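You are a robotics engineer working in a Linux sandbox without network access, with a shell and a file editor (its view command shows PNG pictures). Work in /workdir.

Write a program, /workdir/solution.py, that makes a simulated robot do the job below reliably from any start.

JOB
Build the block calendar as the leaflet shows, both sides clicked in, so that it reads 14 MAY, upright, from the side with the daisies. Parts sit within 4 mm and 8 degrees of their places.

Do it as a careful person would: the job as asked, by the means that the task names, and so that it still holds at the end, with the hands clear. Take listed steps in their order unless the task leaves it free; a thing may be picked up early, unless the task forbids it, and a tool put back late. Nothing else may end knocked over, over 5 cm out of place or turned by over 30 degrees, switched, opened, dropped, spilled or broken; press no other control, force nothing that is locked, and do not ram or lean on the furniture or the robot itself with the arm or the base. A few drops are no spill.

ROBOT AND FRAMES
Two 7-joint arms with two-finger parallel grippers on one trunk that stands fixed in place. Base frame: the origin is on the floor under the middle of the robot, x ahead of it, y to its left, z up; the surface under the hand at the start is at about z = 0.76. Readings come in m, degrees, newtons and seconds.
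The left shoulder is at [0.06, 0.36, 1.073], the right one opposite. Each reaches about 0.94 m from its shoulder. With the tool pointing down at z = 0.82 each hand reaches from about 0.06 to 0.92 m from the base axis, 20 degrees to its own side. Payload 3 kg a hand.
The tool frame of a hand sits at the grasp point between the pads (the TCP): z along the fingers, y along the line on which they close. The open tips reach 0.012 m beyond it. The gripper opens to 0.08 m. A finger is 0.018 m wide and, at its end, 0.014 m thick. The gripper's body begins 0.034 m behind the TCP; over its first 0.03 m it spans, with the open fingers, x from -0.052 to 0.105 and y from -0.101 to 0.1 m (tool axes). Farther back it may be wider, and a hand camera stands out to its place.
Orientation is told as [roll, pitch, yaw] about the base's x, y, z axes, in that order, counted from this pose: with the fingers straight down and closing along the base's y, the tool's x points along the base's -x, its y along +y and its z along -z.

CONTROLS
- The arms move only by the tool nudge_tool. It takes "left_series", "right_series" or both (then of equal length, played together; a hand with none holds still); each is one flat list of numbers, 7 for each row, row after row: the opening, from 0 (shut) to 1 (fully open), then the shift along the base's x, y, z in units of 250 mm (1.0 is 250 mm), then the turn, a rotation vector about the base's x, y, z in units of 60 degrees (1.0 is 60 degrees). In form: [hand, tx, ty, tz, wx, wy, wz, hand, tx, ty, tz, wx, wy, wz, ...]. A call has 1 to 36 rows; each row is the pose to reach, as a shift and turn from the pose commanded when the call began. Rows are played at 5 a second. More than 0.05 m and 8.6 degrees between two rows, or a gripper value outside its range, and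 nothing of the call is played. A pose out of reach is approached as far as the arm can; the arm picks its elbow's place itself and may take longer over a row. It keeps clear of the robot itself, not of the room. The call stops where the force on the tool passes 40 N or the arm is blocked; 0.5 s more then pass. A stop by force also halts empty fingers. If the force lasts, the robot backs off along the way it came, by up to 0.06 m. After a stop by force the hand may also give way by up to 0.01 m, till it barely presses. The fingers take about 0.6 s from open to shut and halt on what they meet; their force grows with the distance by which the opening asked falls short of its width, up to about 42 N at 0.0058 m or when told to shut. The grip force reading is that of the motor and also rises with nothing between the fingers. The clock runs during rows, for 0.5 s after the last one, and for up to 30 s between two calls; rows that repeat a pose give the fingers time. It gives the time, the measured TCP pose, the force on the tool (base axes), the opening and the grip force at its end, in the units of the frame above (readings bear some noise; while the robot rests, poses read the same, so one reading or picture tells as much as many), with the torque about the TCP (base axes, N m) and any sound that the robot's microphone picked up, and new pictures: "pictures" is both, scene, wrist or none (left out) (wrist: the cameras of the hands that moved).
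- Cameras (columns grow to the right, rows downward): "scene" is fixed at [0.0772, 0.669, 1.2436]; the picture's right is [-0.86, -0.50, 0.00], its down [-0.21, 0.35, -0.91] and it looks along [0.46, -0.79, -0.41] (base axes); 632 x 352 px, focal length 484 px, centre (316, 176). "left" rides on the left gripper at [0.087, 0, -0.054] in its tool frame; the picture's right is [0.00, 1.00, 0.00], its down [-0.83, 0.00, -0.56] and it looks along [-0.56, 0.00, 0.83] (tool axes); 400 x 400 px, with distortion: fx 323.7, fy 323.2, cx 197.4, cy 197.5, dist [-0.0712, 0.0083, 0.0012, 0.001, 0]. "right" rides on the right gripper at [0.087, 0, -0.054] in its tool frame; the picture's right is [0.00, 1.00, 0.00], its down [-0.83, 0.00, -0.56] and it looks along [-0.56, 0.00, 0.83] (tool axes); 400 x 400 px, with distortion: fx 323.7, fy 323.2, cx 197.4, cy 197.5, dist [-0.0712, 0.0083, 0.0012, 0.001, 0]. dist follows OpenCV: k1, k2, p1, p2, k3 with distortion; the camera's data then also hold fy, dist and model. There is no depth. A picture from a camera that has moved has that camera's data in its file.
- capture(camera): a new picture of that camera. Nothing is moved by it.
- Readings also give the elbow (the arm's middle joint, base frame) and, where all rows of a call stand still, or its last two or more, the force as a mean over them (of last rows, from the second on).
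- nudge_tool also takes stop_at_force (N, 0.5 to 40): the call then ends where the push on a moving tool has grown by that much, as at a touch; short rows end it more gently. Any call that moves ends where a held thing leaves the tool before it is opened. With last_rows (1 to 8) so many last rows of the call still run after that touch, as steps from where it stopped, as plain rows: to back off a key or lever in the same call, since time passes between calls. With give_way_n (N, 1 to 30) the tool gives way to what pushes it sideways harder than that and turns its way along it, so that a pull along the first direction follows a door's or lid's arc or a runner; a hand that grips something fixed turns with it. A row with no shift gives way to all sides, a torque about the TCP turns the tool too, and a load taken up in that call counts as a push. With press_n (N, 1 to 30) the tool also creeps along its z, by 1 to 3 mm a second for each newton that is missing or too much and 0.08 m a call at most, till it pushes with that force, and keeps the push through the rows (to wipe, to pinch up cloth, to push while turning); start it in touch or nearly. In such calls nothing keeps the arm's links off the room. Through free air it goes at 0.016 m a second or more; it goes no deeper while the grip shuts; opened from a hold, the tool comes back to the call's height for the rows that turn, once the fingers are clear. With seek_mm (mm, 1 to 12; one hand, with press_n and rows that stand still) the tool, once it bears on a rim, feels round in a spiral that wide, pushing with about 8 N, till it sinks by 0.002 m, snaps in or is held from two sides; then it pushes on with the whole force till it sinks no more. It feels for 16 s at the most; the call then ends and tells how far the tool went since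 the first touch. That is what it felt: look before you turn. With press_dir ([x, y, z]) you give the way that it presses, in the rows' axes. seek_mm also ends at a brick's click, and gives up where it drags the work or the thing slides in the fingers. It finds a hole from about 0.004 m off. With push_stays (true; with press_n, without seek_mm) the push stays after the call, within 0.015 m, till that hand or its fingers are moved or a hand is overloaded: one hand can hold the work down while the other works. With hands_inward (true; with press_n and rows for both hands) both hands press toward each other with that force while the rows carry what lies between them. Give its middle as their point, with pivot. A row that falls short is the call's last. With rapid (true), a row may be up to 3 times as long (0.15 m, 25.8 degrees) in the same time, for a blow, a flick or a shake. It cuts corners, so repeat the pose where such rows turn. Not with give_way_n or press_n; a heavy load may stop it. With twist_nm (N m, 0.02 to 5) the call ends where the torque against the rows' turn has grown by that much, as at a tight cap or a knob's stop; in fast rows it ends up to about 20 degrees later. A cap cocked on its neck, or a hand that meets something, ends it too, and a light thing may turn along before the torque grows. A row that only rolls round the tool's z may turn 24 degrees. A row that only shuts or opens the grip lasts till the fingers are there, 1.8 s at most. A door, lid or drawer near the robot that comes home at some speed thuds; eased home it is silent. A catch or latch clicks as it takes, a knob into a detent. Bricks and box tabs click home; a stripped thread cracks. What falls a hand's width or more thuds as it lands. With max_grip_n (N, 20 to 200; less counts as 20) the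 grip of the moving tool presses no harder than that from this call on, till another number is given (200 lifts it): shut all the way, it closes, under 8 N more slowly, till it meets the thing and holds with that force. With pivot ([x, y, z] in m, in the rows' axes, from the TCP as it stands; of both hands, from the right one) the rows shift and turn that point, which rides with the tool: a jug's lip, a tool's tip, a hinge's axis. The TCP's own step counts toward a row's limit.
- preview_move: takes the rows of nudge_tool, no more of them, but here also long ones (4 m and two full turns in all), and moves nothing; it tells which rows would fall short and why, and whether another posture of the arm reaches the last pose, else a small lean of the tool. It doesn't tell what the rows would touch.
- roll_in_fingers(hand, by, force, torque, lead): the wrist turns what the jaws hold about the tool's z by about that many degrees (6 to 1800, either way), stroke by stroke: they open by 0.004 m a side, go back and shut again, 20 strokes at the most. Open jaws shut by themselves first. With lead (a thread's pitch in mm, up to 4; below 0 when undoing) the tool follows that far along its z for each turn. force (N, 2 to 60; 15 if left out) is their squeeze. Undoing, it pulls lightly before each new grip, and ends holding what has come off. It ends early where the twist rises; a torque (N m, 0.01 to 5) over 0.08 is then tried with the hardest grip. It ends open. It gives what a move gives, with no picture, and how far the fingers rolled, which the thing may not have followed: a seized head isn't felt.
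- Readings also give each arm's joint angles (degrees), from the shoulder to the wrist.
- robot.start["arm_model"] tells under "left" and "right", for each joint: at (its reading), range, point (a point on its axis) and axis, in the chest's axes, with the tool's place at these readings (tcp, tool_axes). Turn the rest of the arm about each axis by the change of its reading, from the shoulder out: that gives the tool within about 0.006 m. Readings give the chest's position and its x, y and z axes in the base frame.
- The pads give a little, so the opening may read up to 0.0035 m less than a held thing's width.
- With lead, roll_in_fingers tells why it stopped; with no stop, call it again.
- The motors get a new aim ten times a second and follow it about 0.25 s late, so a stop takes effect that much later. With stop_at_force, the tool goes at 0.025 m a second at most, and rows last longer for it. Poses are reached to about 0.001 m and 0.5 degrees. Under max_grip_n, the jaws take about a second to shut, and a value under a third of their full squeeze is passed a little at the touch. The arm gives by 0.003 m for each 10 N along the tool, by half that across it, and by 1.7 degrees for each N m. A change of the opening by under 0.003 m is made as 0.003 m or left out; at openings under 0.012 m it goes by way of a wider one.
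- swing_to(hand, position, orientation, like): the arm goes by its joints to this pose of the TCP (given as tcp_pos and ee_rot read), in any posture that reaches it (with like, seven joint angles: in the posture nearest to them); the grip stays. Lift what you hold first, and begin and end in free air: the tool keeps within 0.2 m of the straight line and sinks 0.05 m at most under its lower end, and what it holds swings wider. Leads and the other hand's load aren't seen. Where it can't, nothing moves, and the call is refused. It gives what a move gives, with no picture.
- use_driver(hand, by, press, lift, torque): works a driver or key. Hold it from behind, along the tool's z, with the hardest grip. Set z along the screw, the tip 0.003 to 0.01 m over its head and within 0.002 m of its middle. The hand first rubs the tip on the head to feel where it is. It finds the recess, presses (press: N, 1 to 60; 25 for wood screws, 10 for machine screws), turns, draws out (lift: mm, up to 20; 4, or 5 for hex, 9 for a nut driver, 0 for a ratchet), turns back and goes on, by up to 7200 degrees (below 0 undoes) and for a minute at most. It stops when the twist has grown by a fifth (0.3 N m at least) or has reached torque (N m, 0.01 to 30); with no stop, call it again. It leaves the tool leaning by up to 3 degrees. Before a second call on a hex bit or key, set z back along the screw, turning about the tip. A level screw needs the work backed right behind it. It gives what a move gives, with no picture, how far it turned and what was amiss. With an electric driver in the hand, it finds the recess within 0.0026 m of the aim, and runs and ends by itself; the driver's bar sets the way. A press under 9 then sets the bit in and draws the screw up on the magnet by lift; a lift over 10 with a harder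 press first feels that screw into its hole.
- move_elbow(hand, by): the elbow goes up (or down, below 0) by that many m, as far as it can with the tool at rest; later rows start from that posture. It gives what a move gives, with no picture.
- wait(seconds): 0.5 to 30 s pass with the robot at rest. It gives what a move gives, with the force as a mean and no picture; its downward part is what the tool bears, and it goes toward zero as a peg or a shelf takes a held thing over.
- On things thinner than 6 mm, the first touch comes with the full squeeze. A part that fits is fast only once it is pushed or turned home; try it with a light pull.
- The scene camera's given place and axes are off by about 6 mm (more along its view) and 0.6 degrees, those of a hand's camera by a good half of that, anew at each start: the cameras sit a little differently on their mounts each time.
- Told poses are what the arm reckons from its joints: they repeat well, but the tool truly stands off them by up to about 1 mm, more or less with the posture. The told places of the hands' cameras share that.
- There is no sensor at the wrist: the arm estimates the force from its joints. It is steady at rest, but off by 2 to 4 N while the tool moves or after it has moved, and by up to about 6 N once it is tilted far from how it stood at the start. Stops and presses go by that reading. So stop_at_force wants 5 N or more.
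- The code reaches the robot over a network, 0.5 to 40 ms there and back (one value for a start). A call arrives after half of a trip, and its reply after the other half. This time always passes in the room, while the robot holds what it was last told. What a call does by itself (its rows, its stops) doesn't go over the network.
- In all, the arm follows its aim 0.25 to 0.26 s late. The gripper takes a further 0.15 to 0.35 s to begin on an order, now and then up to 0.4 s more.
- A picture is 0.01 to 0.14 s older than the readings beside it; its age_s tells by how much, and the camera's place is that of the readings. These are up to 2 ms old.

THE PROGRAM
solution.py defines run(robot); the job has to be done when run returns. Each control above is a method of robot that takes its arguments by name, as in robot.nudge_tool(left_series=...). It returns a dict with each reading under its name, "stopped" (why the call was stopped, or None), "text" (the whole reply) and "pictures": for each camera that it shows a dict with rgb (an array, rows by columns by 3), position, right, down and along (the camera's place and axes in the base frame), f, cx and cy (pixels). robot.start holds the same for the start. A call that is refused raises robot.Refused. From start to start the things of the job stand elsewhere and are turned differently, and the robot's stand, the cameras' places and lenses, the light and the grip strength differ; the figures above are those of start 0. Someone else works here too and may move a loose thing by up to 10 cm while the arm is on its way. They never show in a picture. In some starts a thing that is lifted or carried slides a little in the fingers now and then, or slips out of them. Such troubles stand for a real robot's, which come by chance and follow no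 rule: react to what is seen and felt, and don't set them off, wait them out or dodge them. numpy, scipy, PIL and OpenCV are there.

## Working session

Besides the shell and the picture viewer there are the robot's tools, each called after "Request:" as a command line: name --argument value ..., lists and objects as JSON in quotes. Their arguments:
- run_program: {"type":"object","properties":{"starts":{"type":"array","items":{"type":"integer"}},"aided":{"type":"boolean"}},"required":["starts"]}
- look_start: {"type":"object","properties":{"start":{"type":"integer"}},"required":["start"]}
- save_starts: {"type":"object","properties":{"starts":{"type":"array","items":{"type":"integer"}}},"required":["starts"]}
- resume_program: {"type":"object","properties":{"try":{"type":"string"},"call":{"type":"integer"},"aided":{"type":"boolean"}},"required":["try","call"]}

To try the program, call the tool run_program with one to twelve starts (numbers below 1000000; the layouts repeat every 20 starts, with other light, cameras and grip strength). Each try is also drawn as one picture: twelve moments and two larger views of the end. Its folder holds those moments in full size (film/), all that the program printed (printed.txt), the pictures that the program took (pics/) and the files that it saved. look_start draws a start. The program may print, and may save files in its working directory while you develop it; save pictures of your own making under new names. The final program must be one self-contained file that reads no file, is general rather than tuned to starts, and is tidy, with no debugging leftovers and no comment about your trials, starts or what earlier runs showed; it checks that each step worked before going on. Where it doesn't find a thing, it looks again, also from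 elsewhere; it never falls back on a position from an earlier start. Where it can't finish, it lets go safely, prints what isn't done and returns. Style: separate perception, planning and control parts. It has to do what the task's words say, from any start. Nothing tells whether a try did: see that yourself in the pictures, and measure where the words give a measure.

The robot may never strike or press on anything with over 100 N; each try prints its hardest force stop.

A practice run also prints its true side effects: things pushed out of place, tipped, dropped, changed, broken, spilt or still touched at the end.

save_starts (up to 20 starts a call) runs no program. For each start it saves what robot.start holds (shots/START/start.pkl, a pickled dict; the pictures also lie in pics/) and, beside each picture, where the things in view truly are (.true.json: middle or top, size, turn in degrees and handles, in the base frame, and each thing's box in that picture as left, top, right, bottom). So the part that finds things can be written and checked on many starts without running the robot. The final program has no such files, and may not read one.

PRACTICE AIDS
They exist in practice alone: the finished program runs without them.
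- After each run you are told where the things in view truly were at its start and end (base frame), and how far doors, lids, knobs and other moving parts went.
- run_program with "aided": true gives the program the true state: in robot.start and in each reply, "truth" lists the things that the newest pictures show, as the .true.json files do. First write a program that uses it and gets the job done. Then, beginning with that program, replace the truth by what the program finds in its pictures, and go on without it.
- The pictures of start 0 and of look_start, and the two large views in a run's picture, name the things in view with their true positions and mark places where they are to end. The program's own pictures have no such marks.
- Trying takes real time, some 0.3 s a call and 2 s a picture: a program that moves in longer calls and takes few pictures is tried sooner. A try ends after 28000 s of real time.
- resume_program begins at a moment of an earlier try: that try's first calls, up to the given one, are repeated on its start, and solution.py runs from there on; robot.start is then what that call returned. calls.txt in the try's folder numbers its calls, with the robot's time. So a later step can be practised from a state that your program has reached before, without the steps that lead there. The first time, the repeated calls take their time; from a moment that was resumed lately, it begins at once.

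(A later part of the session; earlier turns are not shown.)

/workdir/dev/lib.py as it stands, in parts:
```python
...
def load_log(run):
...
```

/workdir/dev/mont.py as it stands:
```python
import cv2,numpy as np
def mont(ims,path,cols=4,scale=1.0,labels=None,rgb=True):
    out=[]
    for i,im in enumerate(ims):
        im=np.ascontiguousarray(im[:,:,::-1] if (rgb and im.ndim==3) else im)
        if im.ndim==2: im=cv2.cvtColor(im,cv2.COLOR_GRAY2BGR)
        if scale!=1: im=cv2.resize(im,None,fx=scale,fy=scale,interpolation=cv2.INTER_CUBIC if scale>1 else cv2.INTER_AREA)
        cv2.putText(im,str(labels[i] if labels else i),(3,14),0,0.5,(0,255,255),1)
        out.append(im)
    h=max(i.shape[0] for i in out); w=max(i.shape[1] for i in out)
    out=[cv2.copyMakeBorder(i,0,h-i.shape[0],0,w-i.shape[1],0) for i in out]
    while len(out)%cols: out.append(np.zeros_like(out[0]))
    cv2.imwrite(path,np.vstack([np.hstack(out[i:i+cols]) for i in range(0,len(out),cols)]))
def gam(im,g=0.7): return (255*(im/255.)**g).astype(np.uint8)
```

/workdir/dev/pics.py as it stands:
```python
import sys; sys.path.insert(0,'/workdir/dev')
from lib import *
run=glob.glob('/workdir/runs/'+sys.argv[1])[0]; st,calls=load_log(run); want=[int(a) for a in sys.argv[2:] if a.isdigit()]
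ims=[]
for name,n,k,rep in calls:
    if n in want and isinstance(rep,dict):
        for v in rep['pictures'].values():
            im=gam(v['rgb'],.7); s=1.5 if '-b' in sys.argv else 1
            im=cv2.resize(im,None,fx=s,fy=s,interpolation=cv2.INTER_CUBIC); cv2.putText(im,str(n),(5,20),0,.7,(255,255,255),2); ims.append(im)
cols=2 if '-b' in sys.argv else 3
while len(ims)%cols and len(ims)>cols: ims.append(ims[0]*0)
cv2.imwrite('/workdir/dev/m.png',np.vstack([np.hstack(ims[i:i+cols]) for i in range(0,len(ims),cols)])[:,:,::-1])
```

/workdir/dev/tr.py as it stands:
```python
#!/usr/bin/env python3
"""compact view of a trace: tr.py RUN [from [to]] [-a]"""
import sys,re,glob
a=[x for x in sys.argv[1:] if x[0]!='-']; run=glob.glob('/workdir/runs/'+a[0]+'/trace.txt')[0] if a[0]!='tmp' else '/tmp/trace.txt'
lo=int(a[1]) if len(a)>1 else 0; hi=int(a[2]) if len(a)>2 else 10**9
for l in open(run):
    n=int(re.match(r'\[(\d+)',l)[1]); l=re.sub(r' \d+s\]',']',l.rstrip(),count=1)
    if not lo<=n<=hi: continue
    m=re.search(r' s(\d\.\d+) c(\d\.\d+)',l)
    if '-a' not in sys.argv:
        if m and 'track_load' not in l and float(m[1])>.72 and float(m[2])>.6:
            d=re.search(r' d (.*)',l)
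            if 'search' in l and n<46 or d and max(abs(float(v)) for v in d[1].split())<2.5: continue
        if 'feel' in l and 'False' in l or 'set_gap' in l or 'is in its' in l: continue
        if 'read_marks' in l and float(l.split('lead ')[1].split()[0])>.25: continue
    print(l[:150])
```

Request:
run_program --starts '[12,0,10,8,18,13]' --aided true

```text
start 12: the program ran to its end; ended at 363 s after 171 calls; force stops 0; side effects: none; picture: runs/024_start12/film.png
truly, at the start (base frame, m): green month bar middle [0.795, -0.183, 0.766], turned -88.0 degrees; orange month bar middle [0.56, 0.129, 0.772], turned 113.0 degrees; yellow month bar middle [0.668, -0.03, 0.772], turned -42.0 degrees; pink date cube middle [0.608, 0.367, 0.785], turned -92.0 degrees; blue date cube middle [0.703, 0.205, 0.785], turned -111.0 degrees; calendar roof middle [0.579, -0.19, 0.771], turned 98.0 degrees; calendar side middle [0.715, 0.333, 0.809], turned -90.0 degrees; calendar side middle [0.715, 0.287, 0.809], turned -90.0 degrees; teal work board middle [0.645, 0.11, 0.77], turned -90.0 degrees; calendar plinth middle [0.677, 0.11, 0.78], turned -90.0 degrees; box lid middle [0.87, -0.26, 0.857], turned -90.0 degrees
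truly, at the end (base frame, m): green month bar middle [0.795, -0.183, 0.766], turned -88.0 degrees; orange month bar middle [0.56, 0.129, 0.772], turned 113.0 degrees; yellow month bar middle [0.668, -0.03, 0.772], turned -42.0 degrees; pink date cube middle [0.608, 0.367, 0.785], turned -92.0 degrees; blue date cube middle [0.703, 0.205, 0.785], turned -110.0 degrees; calendar roof middle [0.579, -0.19, 0.771], turned 98.0 degrees; calendar side middle [0.685, 0.154, 0.811], turned -90.0 degrees; calendar side middle [0.686, 0.068, 0.811], turned -90.0 degrees
truly, parts that move: lemon print bag clip lever turns from 0 (shut) to 20 (open) degrees: -0 at the start, -0 to -0 on the way, -0 at the end; top right drawer cabinet drawer slides from 0 (shut) to 315 (open) mm: 0 at the start, 0 to 0 on the way, 0 at the end; embosser lever turns from -22 (shut) to 2 (open) degrees: -22 at the start, -22 to -22 on the way, -22 at the end; label maker print key slides from 0 (shut) to 2 (open) mm: -0 at the start, -0 to -0 on the way, -0 at the end; label maker delete key slides from 0 (shut) to 2 (open) mm: -0 at the start, -0 to -0 on the way, -0 at the end
[95] Trying again: there is no way to move the green bar.
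[101] Trying again: there is no way to move the green bar.
[110] Trying again: there is no way to move the green bar.
[116] Trying again: there is no way to move the green bar.
[122] Trying again: there is no way to move the green bar.
[128] Trying again: there is no way to move the green bar.
[134] Trying again: there is no way to move the green bar.
[140] Trying again: there is no way to move the green bar.
[146] Trying again: there is no way to move the green bar.
[152] Trying again: there is no way to move the green bar.
[158] Trying again: there is no way to move the green bar.
[164] Trying again: there is no way to move the green bar.
[170] Trying again: there is no way to move the green bar.
[170] Not finished, as there is no way to move the green bar. Not in place: green bar, orange bar, yellow bar, pink cube, blue cube, roof.

start 0: the program ran to its end; ended at 683 s after 354 calls; force stops 0; side effects: none; picture: runs/024_start0/film.png
truly, at the start (base frame, m): green month bar middle [0.471, -0.348, 0.772], turned -19.0 degrees; orange month bar middle [0.647, -0.184, 0.772], turned -85.0 degrees; yellow month bar middle [0.639, 0.007, 0.772], turned -84.0 degrees; pink date cube middle [0.485, 0.022, 0.785], turned 163.0 degrees; blue date cube middle [0.589, 0.283, 0.783], turned 50.0 degrees; calendar roof middle [0.462, -0.202, 0.771], turned 108.0 degrees; calendar side middle [0.615, 0.183, 0.809], turned -90.0 degrees; calendar side middle [0.615, 0.137, 0.809], turned -90.0 degrees; calendar plinth middle [0.577, -0.04, 0.78], turned -90.0 degrees; teal work board middle [0.545, -0.04, 0.77], turned -90.0 degrees; calendar leaflet middle [0.776, -0.041, 0.893], turned -90.0 degrees; box lid middle [0.77, -0.41, 0.857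], turned -90.0 degrees; blue card offcut middle [0.81, -0.27, 0.76], turned -28.0 degrees; gift box middle [0.77, -0.41, 0.808], turned -90.0 degrees; long marker cap middle [0.771, 0.282, 0.775], turned 83.0 degrees
truly, at the end (base frame, m): green month bar middle [0.471, -0.348, 0.772], turned -19.0 degrees; orange month bar middle [0.504, 0.207, 0.772], turned -60.0 degrees; yellow month bar middle [0.464, 0.128, 0.772], turned -90.0 degrees; pink date cube middle [0.485, 0.022, 0.785], turned 163.0 degrees; blue date cube middle [0.589, 0.283, 0.783], turned 50.0 degrees; calendar roof middle [0.462, -0.202, 0.771], turned 108.0 degrees; calendar side middle [0.617, 0.148, 0.784], turned -90.0 degrees; calendar side middle [0.586, -0.083, 0.811], turned -90.0 degrees; box lid middle [0.77, -0.41, 0.857], turned -90.0 degrees; gift box middle [0.77, -0.41, 0.808], turned -90.0 degrees
truly, parts that move: lemon print bag clip lever turns from 0 (shut) to 20 (open) degrees: -0 at the start, -0 to -0 on the way, -0 at the end; top right drawer cabinet drawer slides from 0 (shut) to 315 (open) mm: 0 at the start, 0 to 0 on the way, 0 at the end; biscuit clip lever turns from 0 (shut) to 16 (open) degrees: -0 at the start, -0 to -0 on the way, -0 at the end; embosser lever turns from -22 (shut) to 2 (open) degrees: -22 at the start, -22 to -22 on the way, -22 at the end; second right drawer cabinet drawer slides from 0 (shut) to 315 (open) mm: 0 at the start, 0 to 0 on the way, 0 at the end
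[119] Trying again: the left side slipped out of the fingers.
[164] Trying again: the left side isn't seen well enough.
[193] Trying again: the left side isn't seen well enough.
[222] Trying again: the left side isn't seen well enough.
[278] Trying again: the left side isn't seen well enough.
[340] Trying again: the left side isn't seen well enough.
[342] Trying again: no hand gets a view.
[343] Trying again: no hand gets a view.
[344] Trying again: no hand gets a view.
[346] Trying again: no hand gets a view.
[348] Trying again: no hand gets a view.
[350] Trying again: no hand gets a view.
[352] Trying again: no hand gets a view.
[352] Not finished, as no hand gets a view. Not in place: left side, green bar, orange bar, yellow bar, pink cube, blue cube, roof.

start 10: the program ran to its end; ended at 791 s after 402 calls; force stops 0; side effects: none; picture: runs/024_start10/film.png
truly, at the start (base frame, m): green month bar middle [0.695, -0.359, 0.772], turned -56.0 degrees; orange month bar middle [0.59, -0.115, 0.772], turned -93.0 degrees; yellow month bar middle [0.717, -0.249, 0.772], turned -153.0 degrees; pink date cube middle [0.59, 0.049, 0.785], turned -73.0 degrees; blue date cube middle [0.646, -0.069, 0.785], turned 151.0 degrees; calendar roof middle [0.609, -0.277, 0.771], turned 105.0 degrees; calendar side middle [0.765, 0.133, 0.809], turned -90.0 degrees; calendar side middle [0.765, 0.087, 0.809], turned -90.0 degrees; teal work board middle [0.695, -0.09, 0.77], turned -90.0 degrees; calendar plinth middle [0.727, -0.09, 0.78], turned -90.0 degrees
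truly, at the end (base frame, m): yellow month bar middle [0.728, -0.091, 0.788], turned -87.0 degrees; pink date cube middle [0.741, -0.071, 0.813], turned -87.0 degrees; blue date cube middle [0.742, -0.11, 0.813], turned -87.0 degrees; calendar roof middle [0.741, -0.091, 0.842], turned 93.0 degrees; calendar side middle [0.738, -0.048, 0.811], turned -87.0 degrees; calendar side middle [0.742, -0.134, 0.811], turned -87.0 degrees
truly, parts that move: lemon print bag clip lever turns from 0 (shut) to 20 (open) degrees: -0 at the start, -0 to -0 on the way, -0 at the end; label maker print key slides from 0 (shut) to 2 (open) mm: -0 at the start, -0 to -0 on the way, -0 at the end; label maker space key slides from 0 (shut) to 2 (open) mm: -0 at the start, -0 to -0 on the way, -0 at the end; top right drawer cabinet drawer slides from 0 (shut) to 315 (open) mm: 0 at the start, 0 to 0 on the way, 0 at the end; grey floral bag clip lever turns from 0 (shut) to 20 (open) degrees: -0 at the start, -0 to -0 on the way, -0 at the end; embosser lever turns from -22 (shut) to 2 (open) degrees: -22 at the start, -22 to -22 on the way, -22 at the end
[99] Trying again: the green bar isn't where it was.
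[225] Trying again: the pink cube doesn't go down into its place.
[258] Trying again: the pink cube doesn't go down into its place.
[291] Trying again: the pink cube doesn't go down into its place.
[369] Trying again: the roof doesn't go down into its place.
[401] The calendar is built and reads 14 MAY.

start 8: the program ran to its end; ended at 652 s after 347 calls; force stops 0; side effects: none; picture: runs/024_start8/film.png
truly, at the start (base frame, m): green month bar middle [0.652, -0.359, 0.772], turned 111.0 degrees; orange month bar middle [0.788, -0.332, 0.772], turned 110.0 degrees; yellow month bar middle [0.724, -0.333, 0.772], turned -56.0 degrees; pink date cube middle [0.801, -0.221, 0.785], turned 139.0 degrees; blue date cube middle [0.742, 0.212, 0.785], turned 90.0 degrees; calendar roof middle [0.672, -0.105, 0.771], turned 97.0 degrees; calendar side middle [0.815, 0.133, 0.809], turned -90.0 degrees; calendar side middle [0.815, 0.087, 0.809], turned -90.0 degrees; teal work board middle [0.745, -0.09, 0.77], turned -90.0 degrees; calendar plinth middle [0.777, -0.09, 0.78], turned -90.0 degrees
truly, at the end (base frame, m): yellow month bar middle [0.776, -0.088, 0.788], turned -90.0 degrees; pink date cube middle [0.789, -0.068, 0.813], turned -90.0 degrees; blue date cube middle [0.789, -0.106, 0.813], turned -90.0 degrees; calendar roof middle [0.788, -0.087, 0.842], turned 90.0 degrees; calendar side middle [0.788, -0.045, 0.811], turned -90.0 degrees; calendar side middle [0.787, -0.131, 0.811], turned -91.0 degrees
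truly, parts that move: lemon print bag clip lever turns from 0 (shut) to 20 (open) degrees: -0 at the start, -0 to -0 on the way, -0 at the end; label maker print key slides from 0 (shut) to 2 (open) mm: -0 at the start, -0 to -0 on the way, -0 at the end; top right drawer cabinet drawer slides from 0 (shut) to 315 (open) mm: 0 at the start, 0 to 0 on the way, 0 at the end; embosser lever turns from -22 (shut) to 2 (open) degrees: -22 at the start, -22 to -22 on the way, -22 at the end; grey floral bag clip lever turns from 0 (shut) to 20 (open) degrees: -0 at the start, -0 to -0 on the way, -0 at the end; crystal pen top turns from 0 (shut) to 180 (open) degrees: -0 at the start, -0 to -0 on the way, -0 at the end; second right drawer cabinet drawer slides from 0 (shut) to 315 (open) mm: 0 at the start, 0 to 0 on the way, 0 at the end
[298] Trying again: the blue cube doesn't go down into its place.
[346] The calendar is built and reads 14 MAY.

start 18: the program ran to its end; ended at 670 s after 356 calls; force stops 0; side effects: none; picture: runs/024_start18/film.png
truly, at the start (base frame, m): green month bar middle [0.602, -0.037, 0.772], turned 31.0 degrees; orange month bar middle [0.759, -0.068, 0.772], turned 94.0 degrees; yellow month bar middle [0.691, -0.169, 0.772], turned 15.0 degrees; pink date cube middle [0.569, 0.329, 0.785], turned 161.0 degrees; blue date cube middle [0.714, -0.034, 0.785], turned -165.0 degrees; calendar roof middle [0.6, 0.196, 0.771], turned -28.0 degrees; calendar side middle [0.715, 0.283, 0.809], turned -90.0 degrees; calendar side middle [0.715, 0.237, 0.809], turned -90.0 degrees; calendar plinth middle [0.677, 0.06, 0.78], turned -90.0 degrees; teal work board middle [0.645, 0.06, 0.77], turned -90.0 degrees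; box lid middle [0.87, -0.31, 0.857], turned -90.0 degrees; gift box middle [0.87, -0.31, 0.808], turned -90.0 degrees; calendar leaflet middle [0.876, 0.059, 0.893], turned -90.0 degrees; blue card offcut middle [0.91, -0.171, 0.76], turned -28.0 degrees
truly, at the end (base frame, m): yellow month bar middle [0.681, 0.059, 0.788], turned -90.0 degrees; pink date cube middle [0.694, 0.078, 0.813], turned -89.0 degrees; blue date cube middle [0.695, 0.039, 0.813], turned -91.0 degrees; calendar roof middle [0.694, 0.059, 0.842], turned -90.0 degrees; calendar side middle [0.693, 0.101, 0.811], turned -90.0 degrees; calendar side middle [0.694, 0.016, 0.811], turned -90.0 degrees
truly, parts that move: lemon print bag clip lever turns from 0 (shut) to 20 (open) degrees: -0 at the start, -0 to -0 on the way, -0 at the end; top right drawer cabinet drawer slides from 0 (shut) to 315 (open) mm: 0 at the start, 0 to 0 on the way, 0 at the end; second right drawer cabinet drawer slides from 0 (shut) to 315 (open) mm: 0 at the start, 0 to 0 on the way, 0 at the end; biscuit clip lever turns from 0 (shut) to 16 (open) degrees: -0 at the start, -0 to -0 on the way, -0 at the end; embosser lever turns from -22 (shut) to 2 (open) degrees: -22 at the start, -22 to -22 on the way, -22 at the end; grey floral bag clip lever turns from 0 (shut) to 20 (open) degrees: -0 at the start, -0 to -0 on the way, -0 at the end; third right drawer cabinet drawer slides from 0 (shut) to 315 (open) mm: 0 at the start, 0 to 0 on the way, 0 at the end
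[258] Trying again: the blue cube slipped out of the fingers.
[304] Trying again: the blue cube doesn't go down into its place.
[355] The calendar is built and reads 14 MAY.

start 13: the program ran to its end; ended at 631 s after 308 calls; force stops 0; side effects: none; picture: runs/024_start13/film.png
truly, at the start (base frame, m): green month bar middle [0.63, -0.26, 0.772], turned -105.0 degrees; orange month bar middle [0.668, -0.004, 0.772], turned -13.0 degrees; yellow month bar middle [0.779, -0.228, 0.772], turned 21.0 degrees; pink date cube middle [0.633, 0.068, 0.785], turned -89.0 degrees; blue date cube middle [0.733, 0.149, 0.785], turned -89.0 degrees; calendar roof middle [0.67, -0.09, 0.771], turned -90.0 degrees; calendar side middle [0.815, 0.183, 0.809], turned -90.0 degrees; calendar side middle [0.815, 0.137, 0.809], turned -90.0 degrees; calendar plinth middle [0.777, -0.04, 0.78], turned -90.0 degrees; teal work board middle [0.745, -0.04, 0.77], turned -90.0 degrees; box lid middle [0.97, -0.41, 0.857], turned -90.0 degrees; calendar leaflet middle [0.976, -0.041, 0.893], turned -90.0 degrees; gift box middle [0.97, -0.41, 0.808], turned -90.0 degrees
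truly, at the end (base frame, m): yellow month bar middle [0.777, -0.043, 0.788], turned -89.0 degrees; pink date cube middle [0.788, -0.023, 0.813], turned -89.0 degrees; blue date cube middle [0.79, -0.062, 0.813], turned -89.0 degrees; calendar roof middle [0.672, -0.093, 0.771], turned -91.0 degrees; calendar side middle [0.788, 0.0, 0.811], turned -89.0 degrees; calendar side middle [0.79, -0.086, 0.811], turned -89.0 degrees
truly, parts that move: lemon print bag clip lever turns from 0 (shut) to 20 (open) degrees: -0 at the start, -0 to -0 on the way, -0 at the end; top right drawer cabinet drawer slides from 0 (shut) to 315 (open) mm: 0 at the start, 0 to 0 on the way, 0 at the end; second right drawer cabinet drawer slides from 0 (shut) to 315 (open) mm: 0 at the start, 0 to 0 on the way, 0 at the end
[127] Trying again: the hand touched something above the orange bar.
[137] Trying again: the hand touched something above the orange bar.
[148] Trying again: the hand touched something above the orange bar.
[160] Trying again: the hand touched something above the orange bar.
[171] Trying again: the hand touched something above the orange bar.
[181] Trying again: the hand touched something above the orange bar.
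[192] Trying again: the hand touched something above the orange bar.
[235] Trying again: the yellow bar isn't where it was.
[306] Trying again: no hand gets a view.
[306] Trying again: no hand gets a view.
[306] Trying again: no hand gets a view.
[306] Trying again: no hand gets a view.
[306] Trying again: no hand gets a view.
[306] Trying again: no hand gets a view.
[306] Trying again: no hand gets a view.
[306] Trying again: no hand gets a view.
[306] Trying again: no hand gets a view.
[306] Trying again: no hand gets a view.
[306] Trying again: no hand gets a view.
[306] Trying again: no hand gets a view.
[306] Trying again: no hand gets a view.
[306] Not finished, as no hand gets a view. Not in place: roof.
```

```bash
cd /workdir; python3 dev/tr.py 024_start12 85 112 -a; echo; python3 dev/tr.py 024_start0 95 200 | head -70
```

```text
[88] track_calendar s0.93 c0.81 v1.16 n70 d 0.4 0.2 -0.0 -0.0 -0.1 0.1
[88] track left side s0.89 c0.94 v1.00 n16 d -0.0 -0.1 -0.0 -0.2 -0.0 0.3
[88] sits left side True off 0.4 -0.1 0.0 -0.0 -0.2 0.4
[88] >> The left side is in its place.
[91] track green bar s0.69 c0.74 v1.00 n28 d -1.9 -0.6 -0.9 1.8 -0.3 5.8
[91] search green bar s0.82 c0.73 v1.00 n28 at [ 0.786 -0.182  0.765]
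[91] track green bar s0.69 c0.74 v1.00 n28 d -0.7 0.2 0.8 0.4 -0.8 -0.2
[91] sits green bar False off 293.8 86.9 -22.9 -0.8 -0.4 0.0
[95] search_gift_box s0.20 c0.59 v0.99 n179 at (array([ 0.8393, -0.2594,  0.8569]), np.float64(87.2280099941121))
[95] >> Trying again: there is no way to move the green bar.
[97] track green bar s0.73 c0.74 v1.00 n28 d -0.5 0.6 0.9 0.4 -0.8 0.4
[97] search green bar s0.77 c0.75 v1.00 n28 at [ 0.787 -0.181  0.764]
[97] sits green bar False off 293.2 86.4 -22.0 -0.0 0.0 0.4
[101] search_gift_box s0.16 c0.58 v0.99 n168 at (array([ 0.8406, -0.258 ,  0.8564]), np.float64(82.39790181878567))
[101] >> Trying again: there is no way to move the green bar.
[103] track green bar s0.80 c0.73 v1.00 n27 d 0.9 -0.5 -1.4 -2.4 -8.4 -1.6
[106] track green bar s0.78 c0.99 v1.00 n28 d 7.8 -0.0 1.7 2.3 8.5 2.1
[106] sits green bar False off 293.7 95.1 -21.8 -0.1 0.0 0.9
[110] search_gift_box s0.39 c0.60 v0.73 n76 at (array([ 0.8688, -0.3221,  0.8576]), np.float64(-0.144906354296088))
[110] >> Trying again: there is no way to move the green bar.
[112] track green bar s1.00 c1.00 v1.00 n27 d -0.1 -0.1 0.0 -0.0 -0.0 0.3
[112] sits green bar False off 293.8 95.0 -21.8 -0.0 0.0 1.1

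[98] track_load right side s1.00 c0.93 v0.82 n29 d(tool) -0.0 -0.8 -0.8 -0.0 0.0 -0.1
[99] feel right True z 0.8364 err 0.3 -0.2 2.3 -0.1 0.1 0.2 F [0.2, 0.9, 0.8]
[100] feel right True z 0.8354 err 0.1 0.5 34.0 0.0 -0.1 -0.0 F [0.4, 0.1, 0.8] snap
[107] sits right side True off -0.2 0.0 0.0 -0.0 -0.1 -0.0
[109] search blue cube s0.39 c0.61 v0.45 n13 at [0.59  0.277 0.779]
[109] sits left side False off -179.8 30.2 -2.2 0.1 -0.1 -0.1
[109] TRANSFER left side left w8 [ 0.  0. 26.] [0.615 0.182 0.833] yaw 0 tilt 0 -> [0.586 0.002 0.835] yaw 0 tilt 0 True
[119] _call left stopped in row 8 (left hand): the held thing left the tool; the commanded pose is now the measured one | 17.3 107.8 -0.0 0.1 0.0 0.4 
[119] >> Trying again: the left side slipped out of the fingers.
[126] track yellow bar s0.58 c0.99 v1.00 n37 d -0.4 -1.5 0.0 0.0 -0.0 0.5
[131] search left side s0.69 c0.73 v1.00 n19 at [ 0.695 -0.294  0.763]
[131] track left side s0.66 c0.73 v1.00 n20 d -0.5 3.3 0.3 0.7 0.4 0.9
[133] track left side s0.30 c0.48 v1.00 n30 d -0.2 -0.5 -0.0 0.0 0.0 0.1
[133] search left side s0.41 c0.86 v0.78 n28 at [ 0.656 -0.375  0.764]
[136] track left side s0.36 c0.79 v1.00 n24 d 2.2 0.3 -0.0 0.0 0.0 0.0
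[136] search left side s0.35 c0.91 v0.99 n29 at [ 0.664 -0.371  0.763]
[138] track left side s0.37 c0.44 v1.00 n32 d 2.7 -0.0 0.0 0.0 0.0 -0.4
[138] search left side s0.34 c0.87 v1.00 n29 at [ 0.641 -0.371  0.763]
[139] search left side s0.37 c0.93 v0.80 n17 at [ 0.563 -0.374  0.763]
[143] search left side s0.37 c0.92 v0.85 n18 at [ 0.645 -0.374  0.764]
[149] search left side s0.41 c0.69 v0.84 n18 at [0.427 0.308 0.763]
[154] search left side s0.69 c0.82 v1.00 n12 at [ 0.666 -0.388  0.764]
[154] track left side s0.62 c0.81 v1.00 n12 d 0.2 -0.0 -0.4 0.3 0.8 0.5
[156] track left side s0.29 c0.54 v1.00 n30 d -3.1 -1.3 -0.4 0.3 0.8 -2.9
[156] search left side s0.48 c0.56 v1.00 n27 at [ 0.693 -0.309  0.763]
[159] track left side s0.41 c0.76 v1.00 n24 d -1.7 -1.4 -0.4 0.3 0.8 -1.0
[159] search left side s0.55 c0.75 v0.88 n27 at [ 0.696 -0.308  0.764]
[159] track left side s0.57 c0.71 v0.89 n28 d -0.1 -1.9 -0.2 0.6 1.7 -0.4
[161] track left side s0.40 c0.64 v1.00 n24 d 0.7 -6.6 0.1 -0.0 0.0 -0.3
[161] search left side s0.45 c0.90 v0.92 n23 at [ 0.624 -0.382  0.763]
[164] track left side s0.30 c0.43 v1.00 n30 d -1.9 1.7 0.0 -0.0 0.0 0.1
[164] search left side s0.37 c0.85 v0.97 n31 at [ 0.643 -0.372  0.763]
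[164] >> Trying again: the left side isn't seen well enough.
[165] track left side s0.29 c0.41 v1.00 n30 d -1.9 1.5 0.0 -0.0 0.0 0.3
[165] search left side s0.41 c0.80 v0.90 n32 at [ 0.674 -0.38   0.764]
[168] track left side s0.38 c0.63 v1.00 n24 d 1.0 -0.6 0.1 -0.0 0.0 -0.3
[168] search left side s0.44 c0.90 v0.87 n21 at [ 0.62  -0.383  0.764]
[169] track left side s0.39 c0.64 v1.00 n24 d 1.1 -6.8 0.1 -0.0 0.0 -0.2
[169] search left side s0.42 c0.89 v0.89 n23 at [ 0.622 -0.383  0.763]
[170] search left side s0.49 c0.89 v0.88 n21 at [ 0.621 -0.383  0.763]
[174] search orange bar s0.68 c0.39 v0.99 n9 at [0.405 0.185 0.766]
[174] search left side s0.35 c0.93 v1.00 n19 at [ 0.545 -0.373  0.765]
[180] track yellow bar s0.58 c0.99 v1.00 n36 d -0.4 -0.8 -0.0 -0.0 -0.0 -0.4
[180] search left side s0.52 c0.72 v0.86 n18 at [0.428 0.305 0.763]
[180] track left side s0.43 c0.70 v0.85 n18 d -1.0 -0.1 -0.0 -0.1 0.4 2.5
[182] track left side s0.28 c0.36 v1.00 n32 d 2.4 2.0 -0.0 -0.1 0.4 2.7
[184] track left side s0.26 c0.38 v1.00 n45 d -0.2 4.0 -0.1 -0.1 0.4 3.2
[186] search yellow bar s0.63 c0.93 v0.48 n6 at [0.468 0.142 0.774]
[186] track left side s0.19 c0.34 v1.00 n45 d -1.1 4.0 -0.1 -0.1 0.4 1.3
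[187] search yellow bar s0.82 c0.94 v0.48 n6 at [0.468 0.142 0.774]
[191] search left side s0.67 c0.63 v1.00 n3 at [ 0.524 -0.385  0.763]
[191] track left side s0.67 c0.63 v1.00 n3 d -0.1 -0.1 -0.1 0.1 -0.0 -0.0
[193] track left side s0.16 c0.69 v0.98 n26 d 0.6 -0.6 -0.0 -0.0 0.0 1.8
[193] search left side s0.68 c0.84 v0.97 n17 at [ 0.668 -0.438  0.765]
[193] track left side s0.69 c0.84 v0.96 n17 d 2.4 -1.6 -1.6 0.1 -1.1 -0.5
[193] >> Trying again: the left side isn't seen well enough.
[196] track left side s0.41 c0.59 v1.00 n30 d 3.6 -0.1 0.0 -0.0 -0.1 -2.3
[196] search left side s0.74 c0.87 v0.65 n15 at [ 0.715 -0.316  0.762]
[199] track left side s0.23 c0.58 v1.00 n24 d -4.4 -1.5 -0.0 -0.0 0.1 2.3
[199] search left side s0.41 c0.81 v0.74 n21 at [ 0.602 -0.373  0.763]
[200] track left side s0.26 c0.57 v1.00 n24 d -2.4 -2.2 0.0 -0.0 0.1 -2.7
[200] search left side s0.37 c0.78 v0.87 n23 at [ 0.609 -0.372  0.763]
```

```bash
cd /workdir; python3 dev/pics.py 024_start0 109 120 121 122 123 124 125 126 127 128 129 130 131 133; python3 - <<'E'
exec(open('/workdir/dev/lib.py').read())
st,calls=load_log('/workdir/runs/024_start0')
print([c[1] for c in calls if c[0]=='capture' and 108<c[1]<140])
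for c in calls:
    if c[0]=='capture' and 118<c[1]<135:
        for t in c[3]['truth']:
            if 'side' in t['name']: print(c[1],{k:v for k,v in t.items() if k not in('name','box')})
E
```

```text
[109, 112, 122, 124, 126, 129, 131, 133, 136, 138, 139]
122 {'centre': [0.617, 0.148, 0.784], 'size': [0.008, 0.042, 0.078], 'yaw': -90.0, 'tilt': 90, 'foot_top_z': [0.78, 0.788]}
122 {'centre': [0.586, -0.083, 0.811], 'size': [0.008, 0.042, 0.078], 'yaw': -90.0, 'tilt': 0, 'foot_top_z': [0.772, 0.85]}
124 {'centre': [0.617, 0.148, 0.784], 'size': [0.008, 0.042, 0.078], 'yaw': -90.0, 'tilt': 90, 'foot_top_z': [0.78, 0.788]}
124 {'centre': [0.586, -0.083, 0.811], 'size': [0.008, 0.042, 0.078], 'yaw': -90.0, 'tilt': 0, 'foot_top_z': [0.772, 0.85]}
126 {'centre': [0.617, 0.148, 0.784], 'size': [0.008, 0.042, 0.078], 'yaw': -90.0, 'tilt': 90, 'foot_top_z': [0.78, 0.788]}
126 {'centre': [0.586, -0.083, 0.811], 'size': [0.008, 0.042, 0.078], 'yaw': -90.0, 'tilt': 0, 'foot_top_z': [0.772, 0.85]}
129 {'centre': [0.617, 0.148, 0.784], 'size': [0.008, 0.042, 0.078], 'yaw': -90.0, 'tilt': 90, 'foot_top_z': [0.78, 0.788]}
129 {'centre': [0.586, -0.083, 0.811], 'size': [0.008, 0.042, 0.078], 'yaw': -90.0, 'tilt': 0, 'foot_top_z': [0.772, 0.85]}
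131 {'centre': [0.617, 0.148, 0.784], 'size': [0.008, 0.042, 0.078], 'yaw': -90.0, 'tilt': 90, 'foot_top_z': [0.78, 0.788]}
131 {'centre': [0.586, -0.083, 0.811], 'size': [0.008, 0.042, 0.078], 'yaw': -90.0, 'tilt': 0, 'foot_top_z': [0.772, 0.85]}
133 {'centre': [0.617, 0.148, 0.784], 'size': [0.008, 0.042, 0.078], 'yaw': -90.0, 'tilt': 90, 'foot_top_z': [0.78, 0.788]}
133 {'centre': [0.586, -0.083, 0.811], 'size': [0.008, 0.042, 0.078], 'yaw': -90.0, 'tilt': 0, 'foot_top_z': [0.772, 0.85]}
```

View /workdir/dev/m.png

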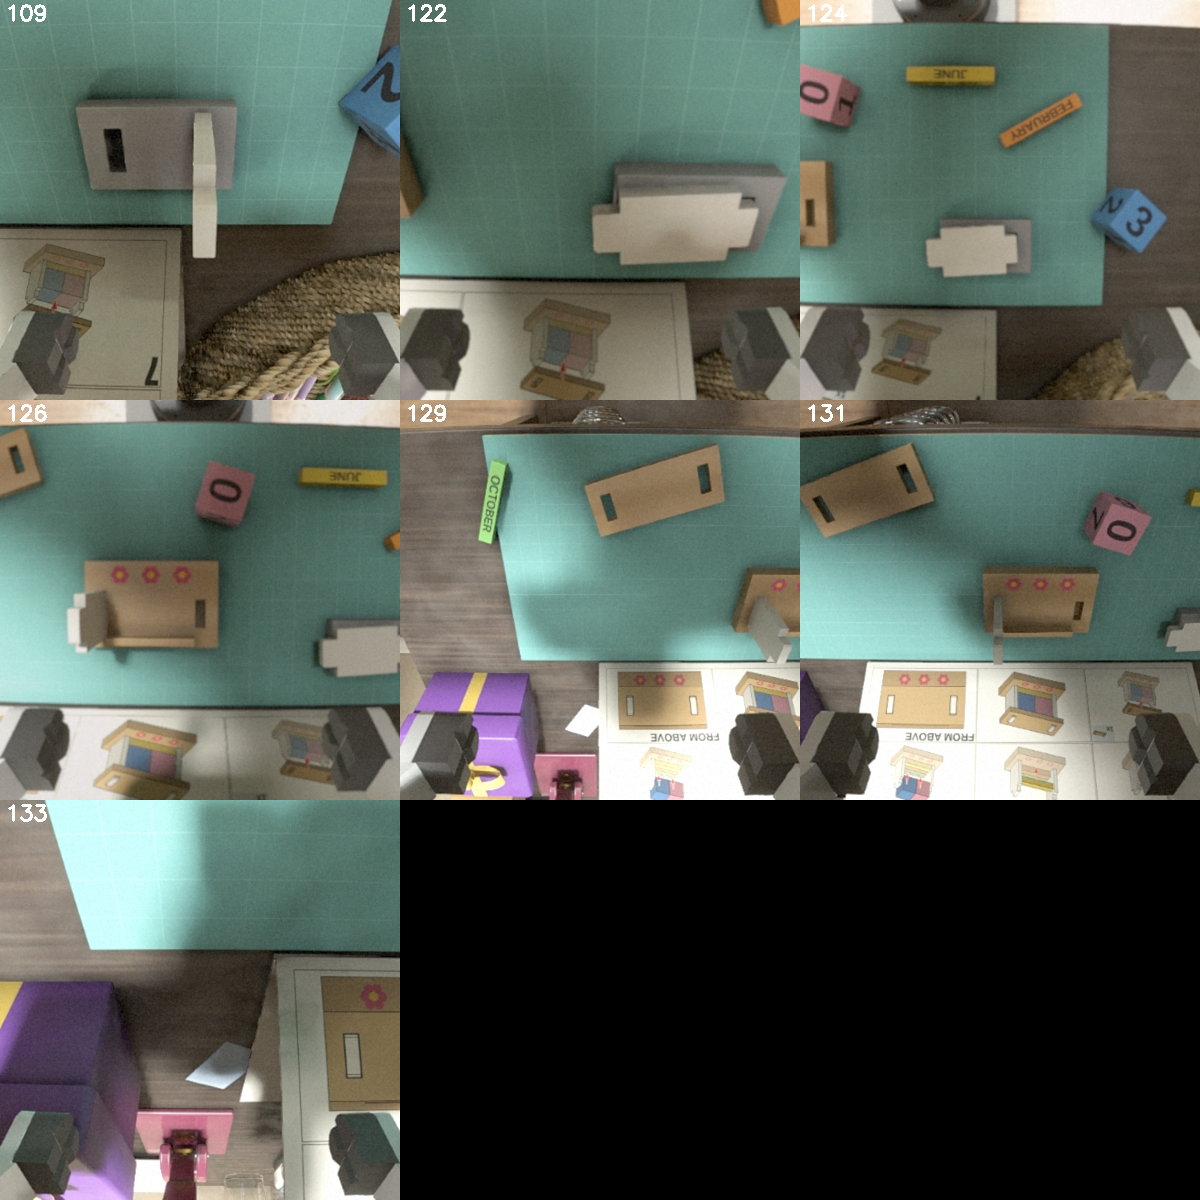

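```bash
cd /workdir; python3 dev/tr.py 024_start0 338 352 | head; echo; python3 dev/tr.py 024_start13 118 150 -a | cut -c1-170; python3 dev/tr.py 024_start13 192 205; python3 dev/tr.py 024_start13 228 236; python3 dev/tr.py 024_start13 296 306 -a | head -20
```

```text
[338] search yellow bar s0.69 c0.97 v0.42 n5 at [0.475 0.123 0.772]
[338] search left side s0.54 c0.76 v1.00 n8 at [ 0.642 -0.372  0.762]
[338] track left side s0.56 c0.82 v1.00 n8 d -1.6 -2.2 1.0 -0.0 0.4 0.0
[340] track left side s0.36 c0.50 v1.00 n25 d -0.7 1.5 -0.0 0.0 0.1 -1.0
[340] search left side s0.68 c0.79 v1.00 n18 at [ 0.722 -0.322  0.764]
[340] track left side s0.59 c0.79 v1.00 n18 d 0.2 0.2 -0.6 -1.4 0.8 1.0
[340] >> Trying again: the left side isn't seen well enough.
[342] _call right short | -24.7 0.8 38.4 -0.3 0.2 -0.1 q [-153.5, -18.3, 164.3, 135.2, 42.5, -2.6, -210.0]
[342] >> Trying again: no hand gets a view.
[343] _call right short | -18.9 1.1 30.0 -0.6 0.8 -0.4 q [-153.0, -20.2, 163.6, 133.8, 41.7, -2.3, -208.7]

[119] track_calendar s0.93 c0.80 v1.35 n81 d -0.1 0.4 -0.3 0.0 -0.0 0.1
[119] track green bar s0.97 c0.99 v1.00 n18 d 0.1 0.9 -0.2 0.0 -0.0 0.1
[119] sits green bar True off -0.4 0.2 0.1 -0.0 -0.0 0.0
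[119] >> The green bar is in its place.
[121] track_calendar s0.96 c0.79 v0.44 n26 d -0.4 -0.5 0.4 -0.0 -0.1 -0.6
[121] track orange bar s1.00 c0.95 v1.00 n26 d -0.2 -0.1 -0.0 -0.0 0.0 0.2
[121] sits orange bar False off -40.1 -118.4 -15.9 -0.1 0.1 76.8
[121] TRANSFER orange bar right w12 [1. 0. 9.] [ 0.667 -0.003  0.781] yaw -13 tilt 8 -> [ 0.754 -0.045  0.797] yaw 105 tilt 8 True
[123] track_calendar s0.87 c0.82 v1.01 n61 d -0.3 -0.4 -0.8 0.0 0.0 0.4
[123] track orange bar s0.96 c0.98 v1.00 n22 d -0.8 -1.0 0.1 -0.1 -0.1 0.0
[126] feel right True z 0.7879 err 0.8 -0.2 6.7 -0.1 -0.1 0.1 F [-0.5, 0.9, 1.6]
[127] >> Trying again: the hand touched something above the orange bar.
[130] track_calendar s0.94 c0.81 v1.10 n66 d 0.4 -0.1 -0.1 -0.0 -0.0 0.0
[130] track orange bar s1.00 c0.98 v1.00 n22 d 0.2 0.0 -0.0 0.0 0.1 0.0
[130] sits orange bar False off -40.4 -118.7 -15.0 -0.0 0.1 76.4
[130] TRANSFER orange bar left w12 [1. 0. 9.] [ 0.666 -0.004  0.781] yaw -13 tilt 8 -> [ 0.754 -0.043  0.796] yaw -105 tilt 8 True
[133] track_calendar s0.99 c0.83 v1.06 n63 d 2.7 1.9 0.5 -0.1 -0.0 0.9
[133] track orange bar s1.00 c0.98 v1.00 n22 d 2.3 0.5 0.2 -0.0 -0.1 0.6
[136] feel left True z 0.7882 err 0.5 -0.2 6.8 -0.3 0.0 -0.2 F [-0.2, -0.1, -0.7]
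[137] >> Trying again: the hand touched something above the orange bar.
[140] track_calendar s0.90 c0.84 v1.13 n68 d -0.1 -0.2 0.1 -0.0 -0.0 -0.0
[140] track orange bar s1.00 c0.98 v1.00 n22 d -0.1 -0.3 -0.0 0.0 0.0 0.1
[140] sits orange bar False off -40.6 -118.5 -15.2 0.0 0.1 76.3
[140] TRANSFER orange bar right w12 [-1.  0.  9.] [ 0.67  -0.005  0.781] yaw 168 tilt 8 -> [ 0.757 -0.044  0.797] yaw 106 tilt 8 True
[144] track orange bar s0.96 c0.98 v1.00 n22 d -1.6 0.2 -0.0 0.0 0.1 -0.6
[147] feel right True z 0.7891 err -0.4 -0.0 7.8 0.2 -0.1 -0.2 F [0.6, -0.5, 2.6]
[148] >> Trying again: the hand touched something above the orange bar.
[192] >> Trying again: the hand touched something above the orange bar.
[195] sits orange bar False off -40.3 -119.9 -15.3 -0.0 0.2 75.7
[195] TRANSFER orange bar left w12 [-1.  0.  9.] [ 0.669 -0.005  0.781] yaw 167 tilt 8 -> [ 0.756 -0.042  0.797] yaw -104 tilt 8 True
[228] sits orange bar True off -0.4 0.1 -0.0 -0.0 0.0 0.0
[230] read_marks yellow bar lead 0.21 turned 0
[230] sits yellow bar False off 186.3 0.2 -15.9 -0.0 0.2 110.3
[230] TRANSFER yellow bar right w12 [1. 0. 9.] [ 0.781 -0.228  0.781] yaw -159 tilt 8 -> [ 0.757 -0.043  0.797] yaw 106 tilt 8 True
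[235] track yellow bar s0.08 c0.00 v1.00 n22 d 1.4 -3.5 -0.1 -0.1 -0.0 -2.3
[235] search yellow bar s0.95 c0.99 v1.00 n19 at [ 0.683 -0.202  0.771]
[235] read_marks yellow bar lead 0.23 turned 0
[235] >> Trying again: the yellow bar isn't where it was.
[298] track_load blue cube s0.89 c0.87 v1.00 n41 d(tool) -0.6 -0.4 -1.1 0.2 0.2 -0.2
[298] track_calendar s0.85 c0.73 v0.98 n59 d -0.8 -3.1 -0.4 0.1 0.1 -1.3
[299] feel left False z 0.8245 err -0.3 -0.4 1.5 -0.1 0.1 -0.0 F [-0.4, -2.3, 1.0]
[306] track_calendar s0.85 c0.30 v1.14 n68 d 0.1 0.1 0.6 -0.1 -0.3 0.1
[306] track blue cube s1.00 c0.95 v1.00 n22 d 0.6 1.2 0.9 -0.0 -0.0 0.3
[306] read_marks blue cube lead 0.40 turned 0
[306] sits blue cube True off -1.0 0.2 0.2 -0.1 0.1 0.1
[306] >> The blue cube is in its place.
[306] >> Trying again: no hand gets a view.
[306] >> Trying again: no hand gets a view.
[306] >> Trying again: no hand gets a view.
[306] >> Trying again: no hand gets a view.
[306] >> Trying again: no hand gets a view.
[306] >> Trying again: no hand gets a view.
[306] >> Trying again: no hand gets a view.
[306] >> Trying again: no hand gets a view.
[306] >> Trying again: no hand gets a view.
[306] >> Trying again: no hand gets a view.
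[306] >> Trying again: no hand gets a view.
[306] >> Trying again: no hand gets a view.
```

```bash
cd /workdir; python3 dev/tr.py 024_start10 196 310 -a | grep -v 'set_gap\|read_marks' | cut -c1-130 | head -75
```

```text
[199] track_calendar s0.86 c0.75 v1.40 n84 d 2.4 -0.2 0.0 0.0 -0.2 0.4
[199] track yellow bar s1.00 c0.99 v1.00 n19 d 2.2 -0.3 -0.1 0.1 0.1 0.2
[199] sits yellow bar True off 0.1 -0.1 -0.1 -0.2 0.1 -0.1
[199] >> The yellow bar is in its place.
[201] track pink cube s1.00 c0.96 v1.00 n29 d -0.5 0.6 -0.1 0.1 0.0 -0.1
[201] sits pink cube False off -140.2 -144.6 -28.0 -0.1 0.3 12.8
[201] TRANSFER pink cube right w38 [ 0.  0. 11.] [0.59  0.05  0.796] yaw 107 tilt 8 -> [ 0.744 -0.08   0.825] yaw 94 tilt 8 True
[203] track pink cube s0.89 c0.95 v1.00 n30 d 0.2 0.2 -0.2 0.0 0.1 0.7
[206] feel right False z 0.7958 err 0.3 0.1 -0.1 -0.2 0.1 0.1 F [-4.9, 1.5, 1.4]
[211] track_load pink cube s0.68 c0.88 v0.88 n39 d(tool) -0.9 -0.8 -2.9 0.6 -1.2 -0.3
[211] track_calendar s0.97 c0.72 v1.21 n73 d -0.3 0.3 0.0 0.0 0.1 -0.1
[212] feel right False z 0.8242 err 0.5 -0.1 2.8 0.2 0.2 0.0 F [-6.1, -0.5, 5.9]
[215] track_load pink cube s0.70 c0.89 v0.89 n39 d(tool) -0.1 0.0 0.0 0.1 -0.0 0.0
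[215] track_calendar s0.94 c0.70 v1.35 n81 d 0.1 0.9 -0.1 0.1 -0.0 -0.2
[216] feel right True z 0.8245 err 0.3 -0.1 3.2 -0.0 0.1 0.2 F [-3.1, -1.6, 1.1]
[219] track_load pink cube s0.70 c0.88 v0.89 n39 d(tool) -0.0 0.0 0.0 -0.0 -0.0 0.1
[219] track_calendar s0.95 c0.72 v1.34 n81 d -0.0 0.3 0.3 -0.1 0.0 -0.2
[220] feel right False z 0.8242 err 0.0 0.1 2.7 0.2 0.1 -0.1 F [-6.3, -2.4, 3.9]
[223] track_load pink cube s0.70 c0.89 v0.90 n39 d(tool) -0.0 0.0 0.0 -0.0 -0.0 0.0
[223] track_calendar s0.91 c0.69 v1.35 n81 d -0.4 0.6 -0.3 -0.0 -0.0 -0.1
[224] feel right True z 0.8714 err -0.0 -2.7 50.2 -0.1 -0.2 -0.1 F [-5.1, -0.1, -0.4]
[225] >> Trying again: the pink cube doesn't go down into its place.
[227] track_load pink cube s0.72 c0.89 v0.90 n38 d(tool) -0.1 -0.0 -0.0 -0.0 -0.0 0.1
[228] feel right True z 0.7956 err 0.1 0.2 2.5 0.2 -0.0 0.2 F [-3.4, 0.7, -0.9]
[234] track_calendar s0.95 c0.69 v0.77 n46 d 0.3 -0.4 -0.0 0.1 0.1 -0.1
[234] track pink cube s1.00 c0.96 v1.00 n31 d 0.6 0.1 0.2 0.2 -0.0 0.5
[234] sits pink cube False off 160.3 -17.0 -28.3 -0.0 0.2 -2.7
[234] TRANSFER pink cube right w38 [-1.  0. 17.] [ 0.737 -0.238  0.802] yaw 91 tilt 8 -> [ 0.744 -0.077  0.831] yaw 93 tilt 8 True
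[236] track_calendar s0.93 c0.70 v0.57 n34 d -0.2 0.3 -0.2 -0.0 0.1 0.1
[236] track pink cube s0.99 c0.94 v1.00 n28 d -0.1 -0.3 0.1 -0.1 0.0 -0.3
[239] feel right False z 0.8024 err 0.0 0.1 -0.1 0.2 -0.4 -0.0 F [-4.2, 0.3, 3.1]
[244] track_load pink cube s0.79 c0.90 v0.88 n30 d(tool) 0.3 0.6 -3.4 -0.1 -0.0 0.2
[244] track_calendar s0.97 c0.79 v1.39 n83 d 0.2 -0.4 0.8 -0.1 -0.1 -0.1
[245] feel right False z 0.8307 err 0.4 -0.1 3.4 0.0 -0.2 -0.3 F [-5.9, -0.5, 6.2]
[248] track_load pink cube s0.70 c0.90 v0.87 n30 d(tool) -0.1 -0.0 -0.0 0.0 -0.1 0.0
[248] track_calendar s0.93 c0.76 v1.41 n84 d 0.0 0.4 -0.1 -0.1 0.0 -0.2
[249] feel right True z 0.8308 err 0.4 0.1 3.7 0.0 0.1 0.2 F [-4.7, -1.9, 1.4]
[252] track_load pink cube s0.79 c0.90 v0.88 n30 d(tool) -0.1 -0.0 -0.1 -0.0 -0.1 0.1
[252] track_calendar s0.93 c0.76 v1.43 n86 d 0.3 0.7 0.1 0.1 0.0 0.0
[253] feel right True z 0.8307 err 0.4 0.2 3.5 -0.0 0.1 0.0 F [-2.9, -1.6, 1.0]
[256] track_load pink cube s0.78 c0.90 v0.88 n30 d(tool) -0.1 -0.0 0.0 0.0 -0.1 0.0
[256] track_calendar s0.93 c0.77 v1.43 n86 d 0.2 0.6 -0.0 -0.0 -0.0 0.0
[257] feel right True z 0.8308 err 1.1 0.0 3.5 0.1 0.1 0.1 F [-4.0, -1.3, 1.2]
[258] >> Trying again: the pink cube doesn't go down into its place.
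[260] track_load pink cube s0.79 c0.88 v0.89 n30 d(tool) -0.4 -0.2 0.5 0.1 -1.2 0.4
[261] feel right False z 0.8023 err 0.3 -0.6 3.0 0.4 -0.5 -0.3 F [-3.2, 0.1, 8.0]
[267] track_calendar s0.92 c0.74 v0.56 n33 d -0.1 0.6 -0.7 0.1 0.0 0.2
[267] track pink cube s1.00 c0.94 v1.00 n29 d 1.4 0.1 0.4 0.3 0.0 0.3
[267] sits pink cube False off 163.1 -16.8 -27.9 0.0 0.3 -3.5
[267] TRANSFER pink cube right w38 [ 1.  0. 12.] [ 0.738 -0.24   0.797] yaw 90 tilt 22 -> [ 0.745 -0.076  0.825] yaw 94 tilt 22 Tr
[269] track_calendar s0.89 c0.66 v0.91 n55 d -0.6 -1.6 0.5 0.0 -0.1 -0.1
[269] track pink cube s1.00 c0.94 v1.00 n34 d -0.4 0.3 -0.4 0.0 -0.1 0.8
[272] feel right False z 0.7959 err -0.0 -0.1 -0.9 -0.3 0.3 0.3 F [-3.3, 0.7, 1.7]
[277] track_load pink cube s0.76 c0.90 v1.00 n49 d(tool) -1.3 0.2 -2.1 -0.1 1.3 0.1
[277] track_calendar s0.98 c0.77 v1.25 n75 d -0.0 1.8 -0.5 -0.1 0.0 -0.0
[278] feel right True z 0.8249 err 0.1 -0.2 2.9 -0.0 0.2 0.1 F [-3.5, 0.9, 2.8]
[281] track_load pink cube s0.76 c0.91 v1.00 n49 d(tool) -0.1 -0.0 0.1 -0.1 0.0 0.0
[281] track_calendar s0.98 c0.81 v1.22 n73 d 0.4 0.6 0.0 0.0 0.0 -0.1
[282] feel right True z 0.8248 err 1.1 0.1 2.7 -0.1 0.3 -0.2 F [-3.1, 0.8, 1.2]
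[285] track_load pink cube s0.87 c0.91 v1.00 n48 d(tool) -0.2 -0.1 0.2 0.0 0.1 0.0
[285] track_calendar s0.95 c0.82 v1.24 n75 d -0.4 0.9 0.0 0.0 -0.0 -0.2
[286] feel right True z 0.8249 err 0.4 0.0 2.7 0.2 0.1 -0.0 F [-3.4, -0.3, 2.9]
[289] track_load pink cube s0.85 c0.90 v1.00 n48 d(tool) -0.1 0.0 0.0 -0.0 -0.0 -0.0
[289] track_calendar s0.90 c0.81 v1.27 n76 d 0.1 0.4 -0.1 -0.0 0.0 -0.2
[290] feel right True z 0.8248 err 0.1 0.5 2.7 -0.2 0.2 0.2 F [-4.4, 1.3, 2.0]
[291] >> Trying again: the pink cube doesn't go down into its place.
[293] track_load pink cube s0.91 c0.91 v1.00 n48 d(tool) 0.0 -0.4 0.2 0.9 0.3 -0.1
[294] feel right False z 0.7964 err 1.0 -0.1 1.8 -0.1 -0.1 0.2 F [-5.1, -0.4, 5.5]
[300] track_calendar s0.90 c0.64 v0.78 n47 d -0.2 -1.5 0.6 0.1 -0.1 0.1
[300] track pink cube s0.97 c0.93 v1.00 n35 d 0.6 -0.3 -0.0 0.3 -0.1 0.7
[300] sits pink cube False off 163.8 -15.1 -28.7 0.1 0.2 -2.1
[300] TRANSFER pink cube right w38 [ 1.  0. 18.] [ 0.738 -0.241  0.803] yaw -89 tilt 15 -> [ 0.744 -0.076  0.832] yaw -87 tilt 15 
[303] track_calendar s0.94 c0.84 v0.41 n25 d 0.4 1.2 -0.4 -0.1 0.1 -0.3
[303] track pink cube s0.80 c0.98 v1.00 n27 d -0.1 -1.0 0.3 -0.4 0.2 -0.8
[306] feel right False z 0.8027 err -0.0 -0.4 -0.2 0.2 -0.2 0.1 F [-3.8, 1.0, 2.9]
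```

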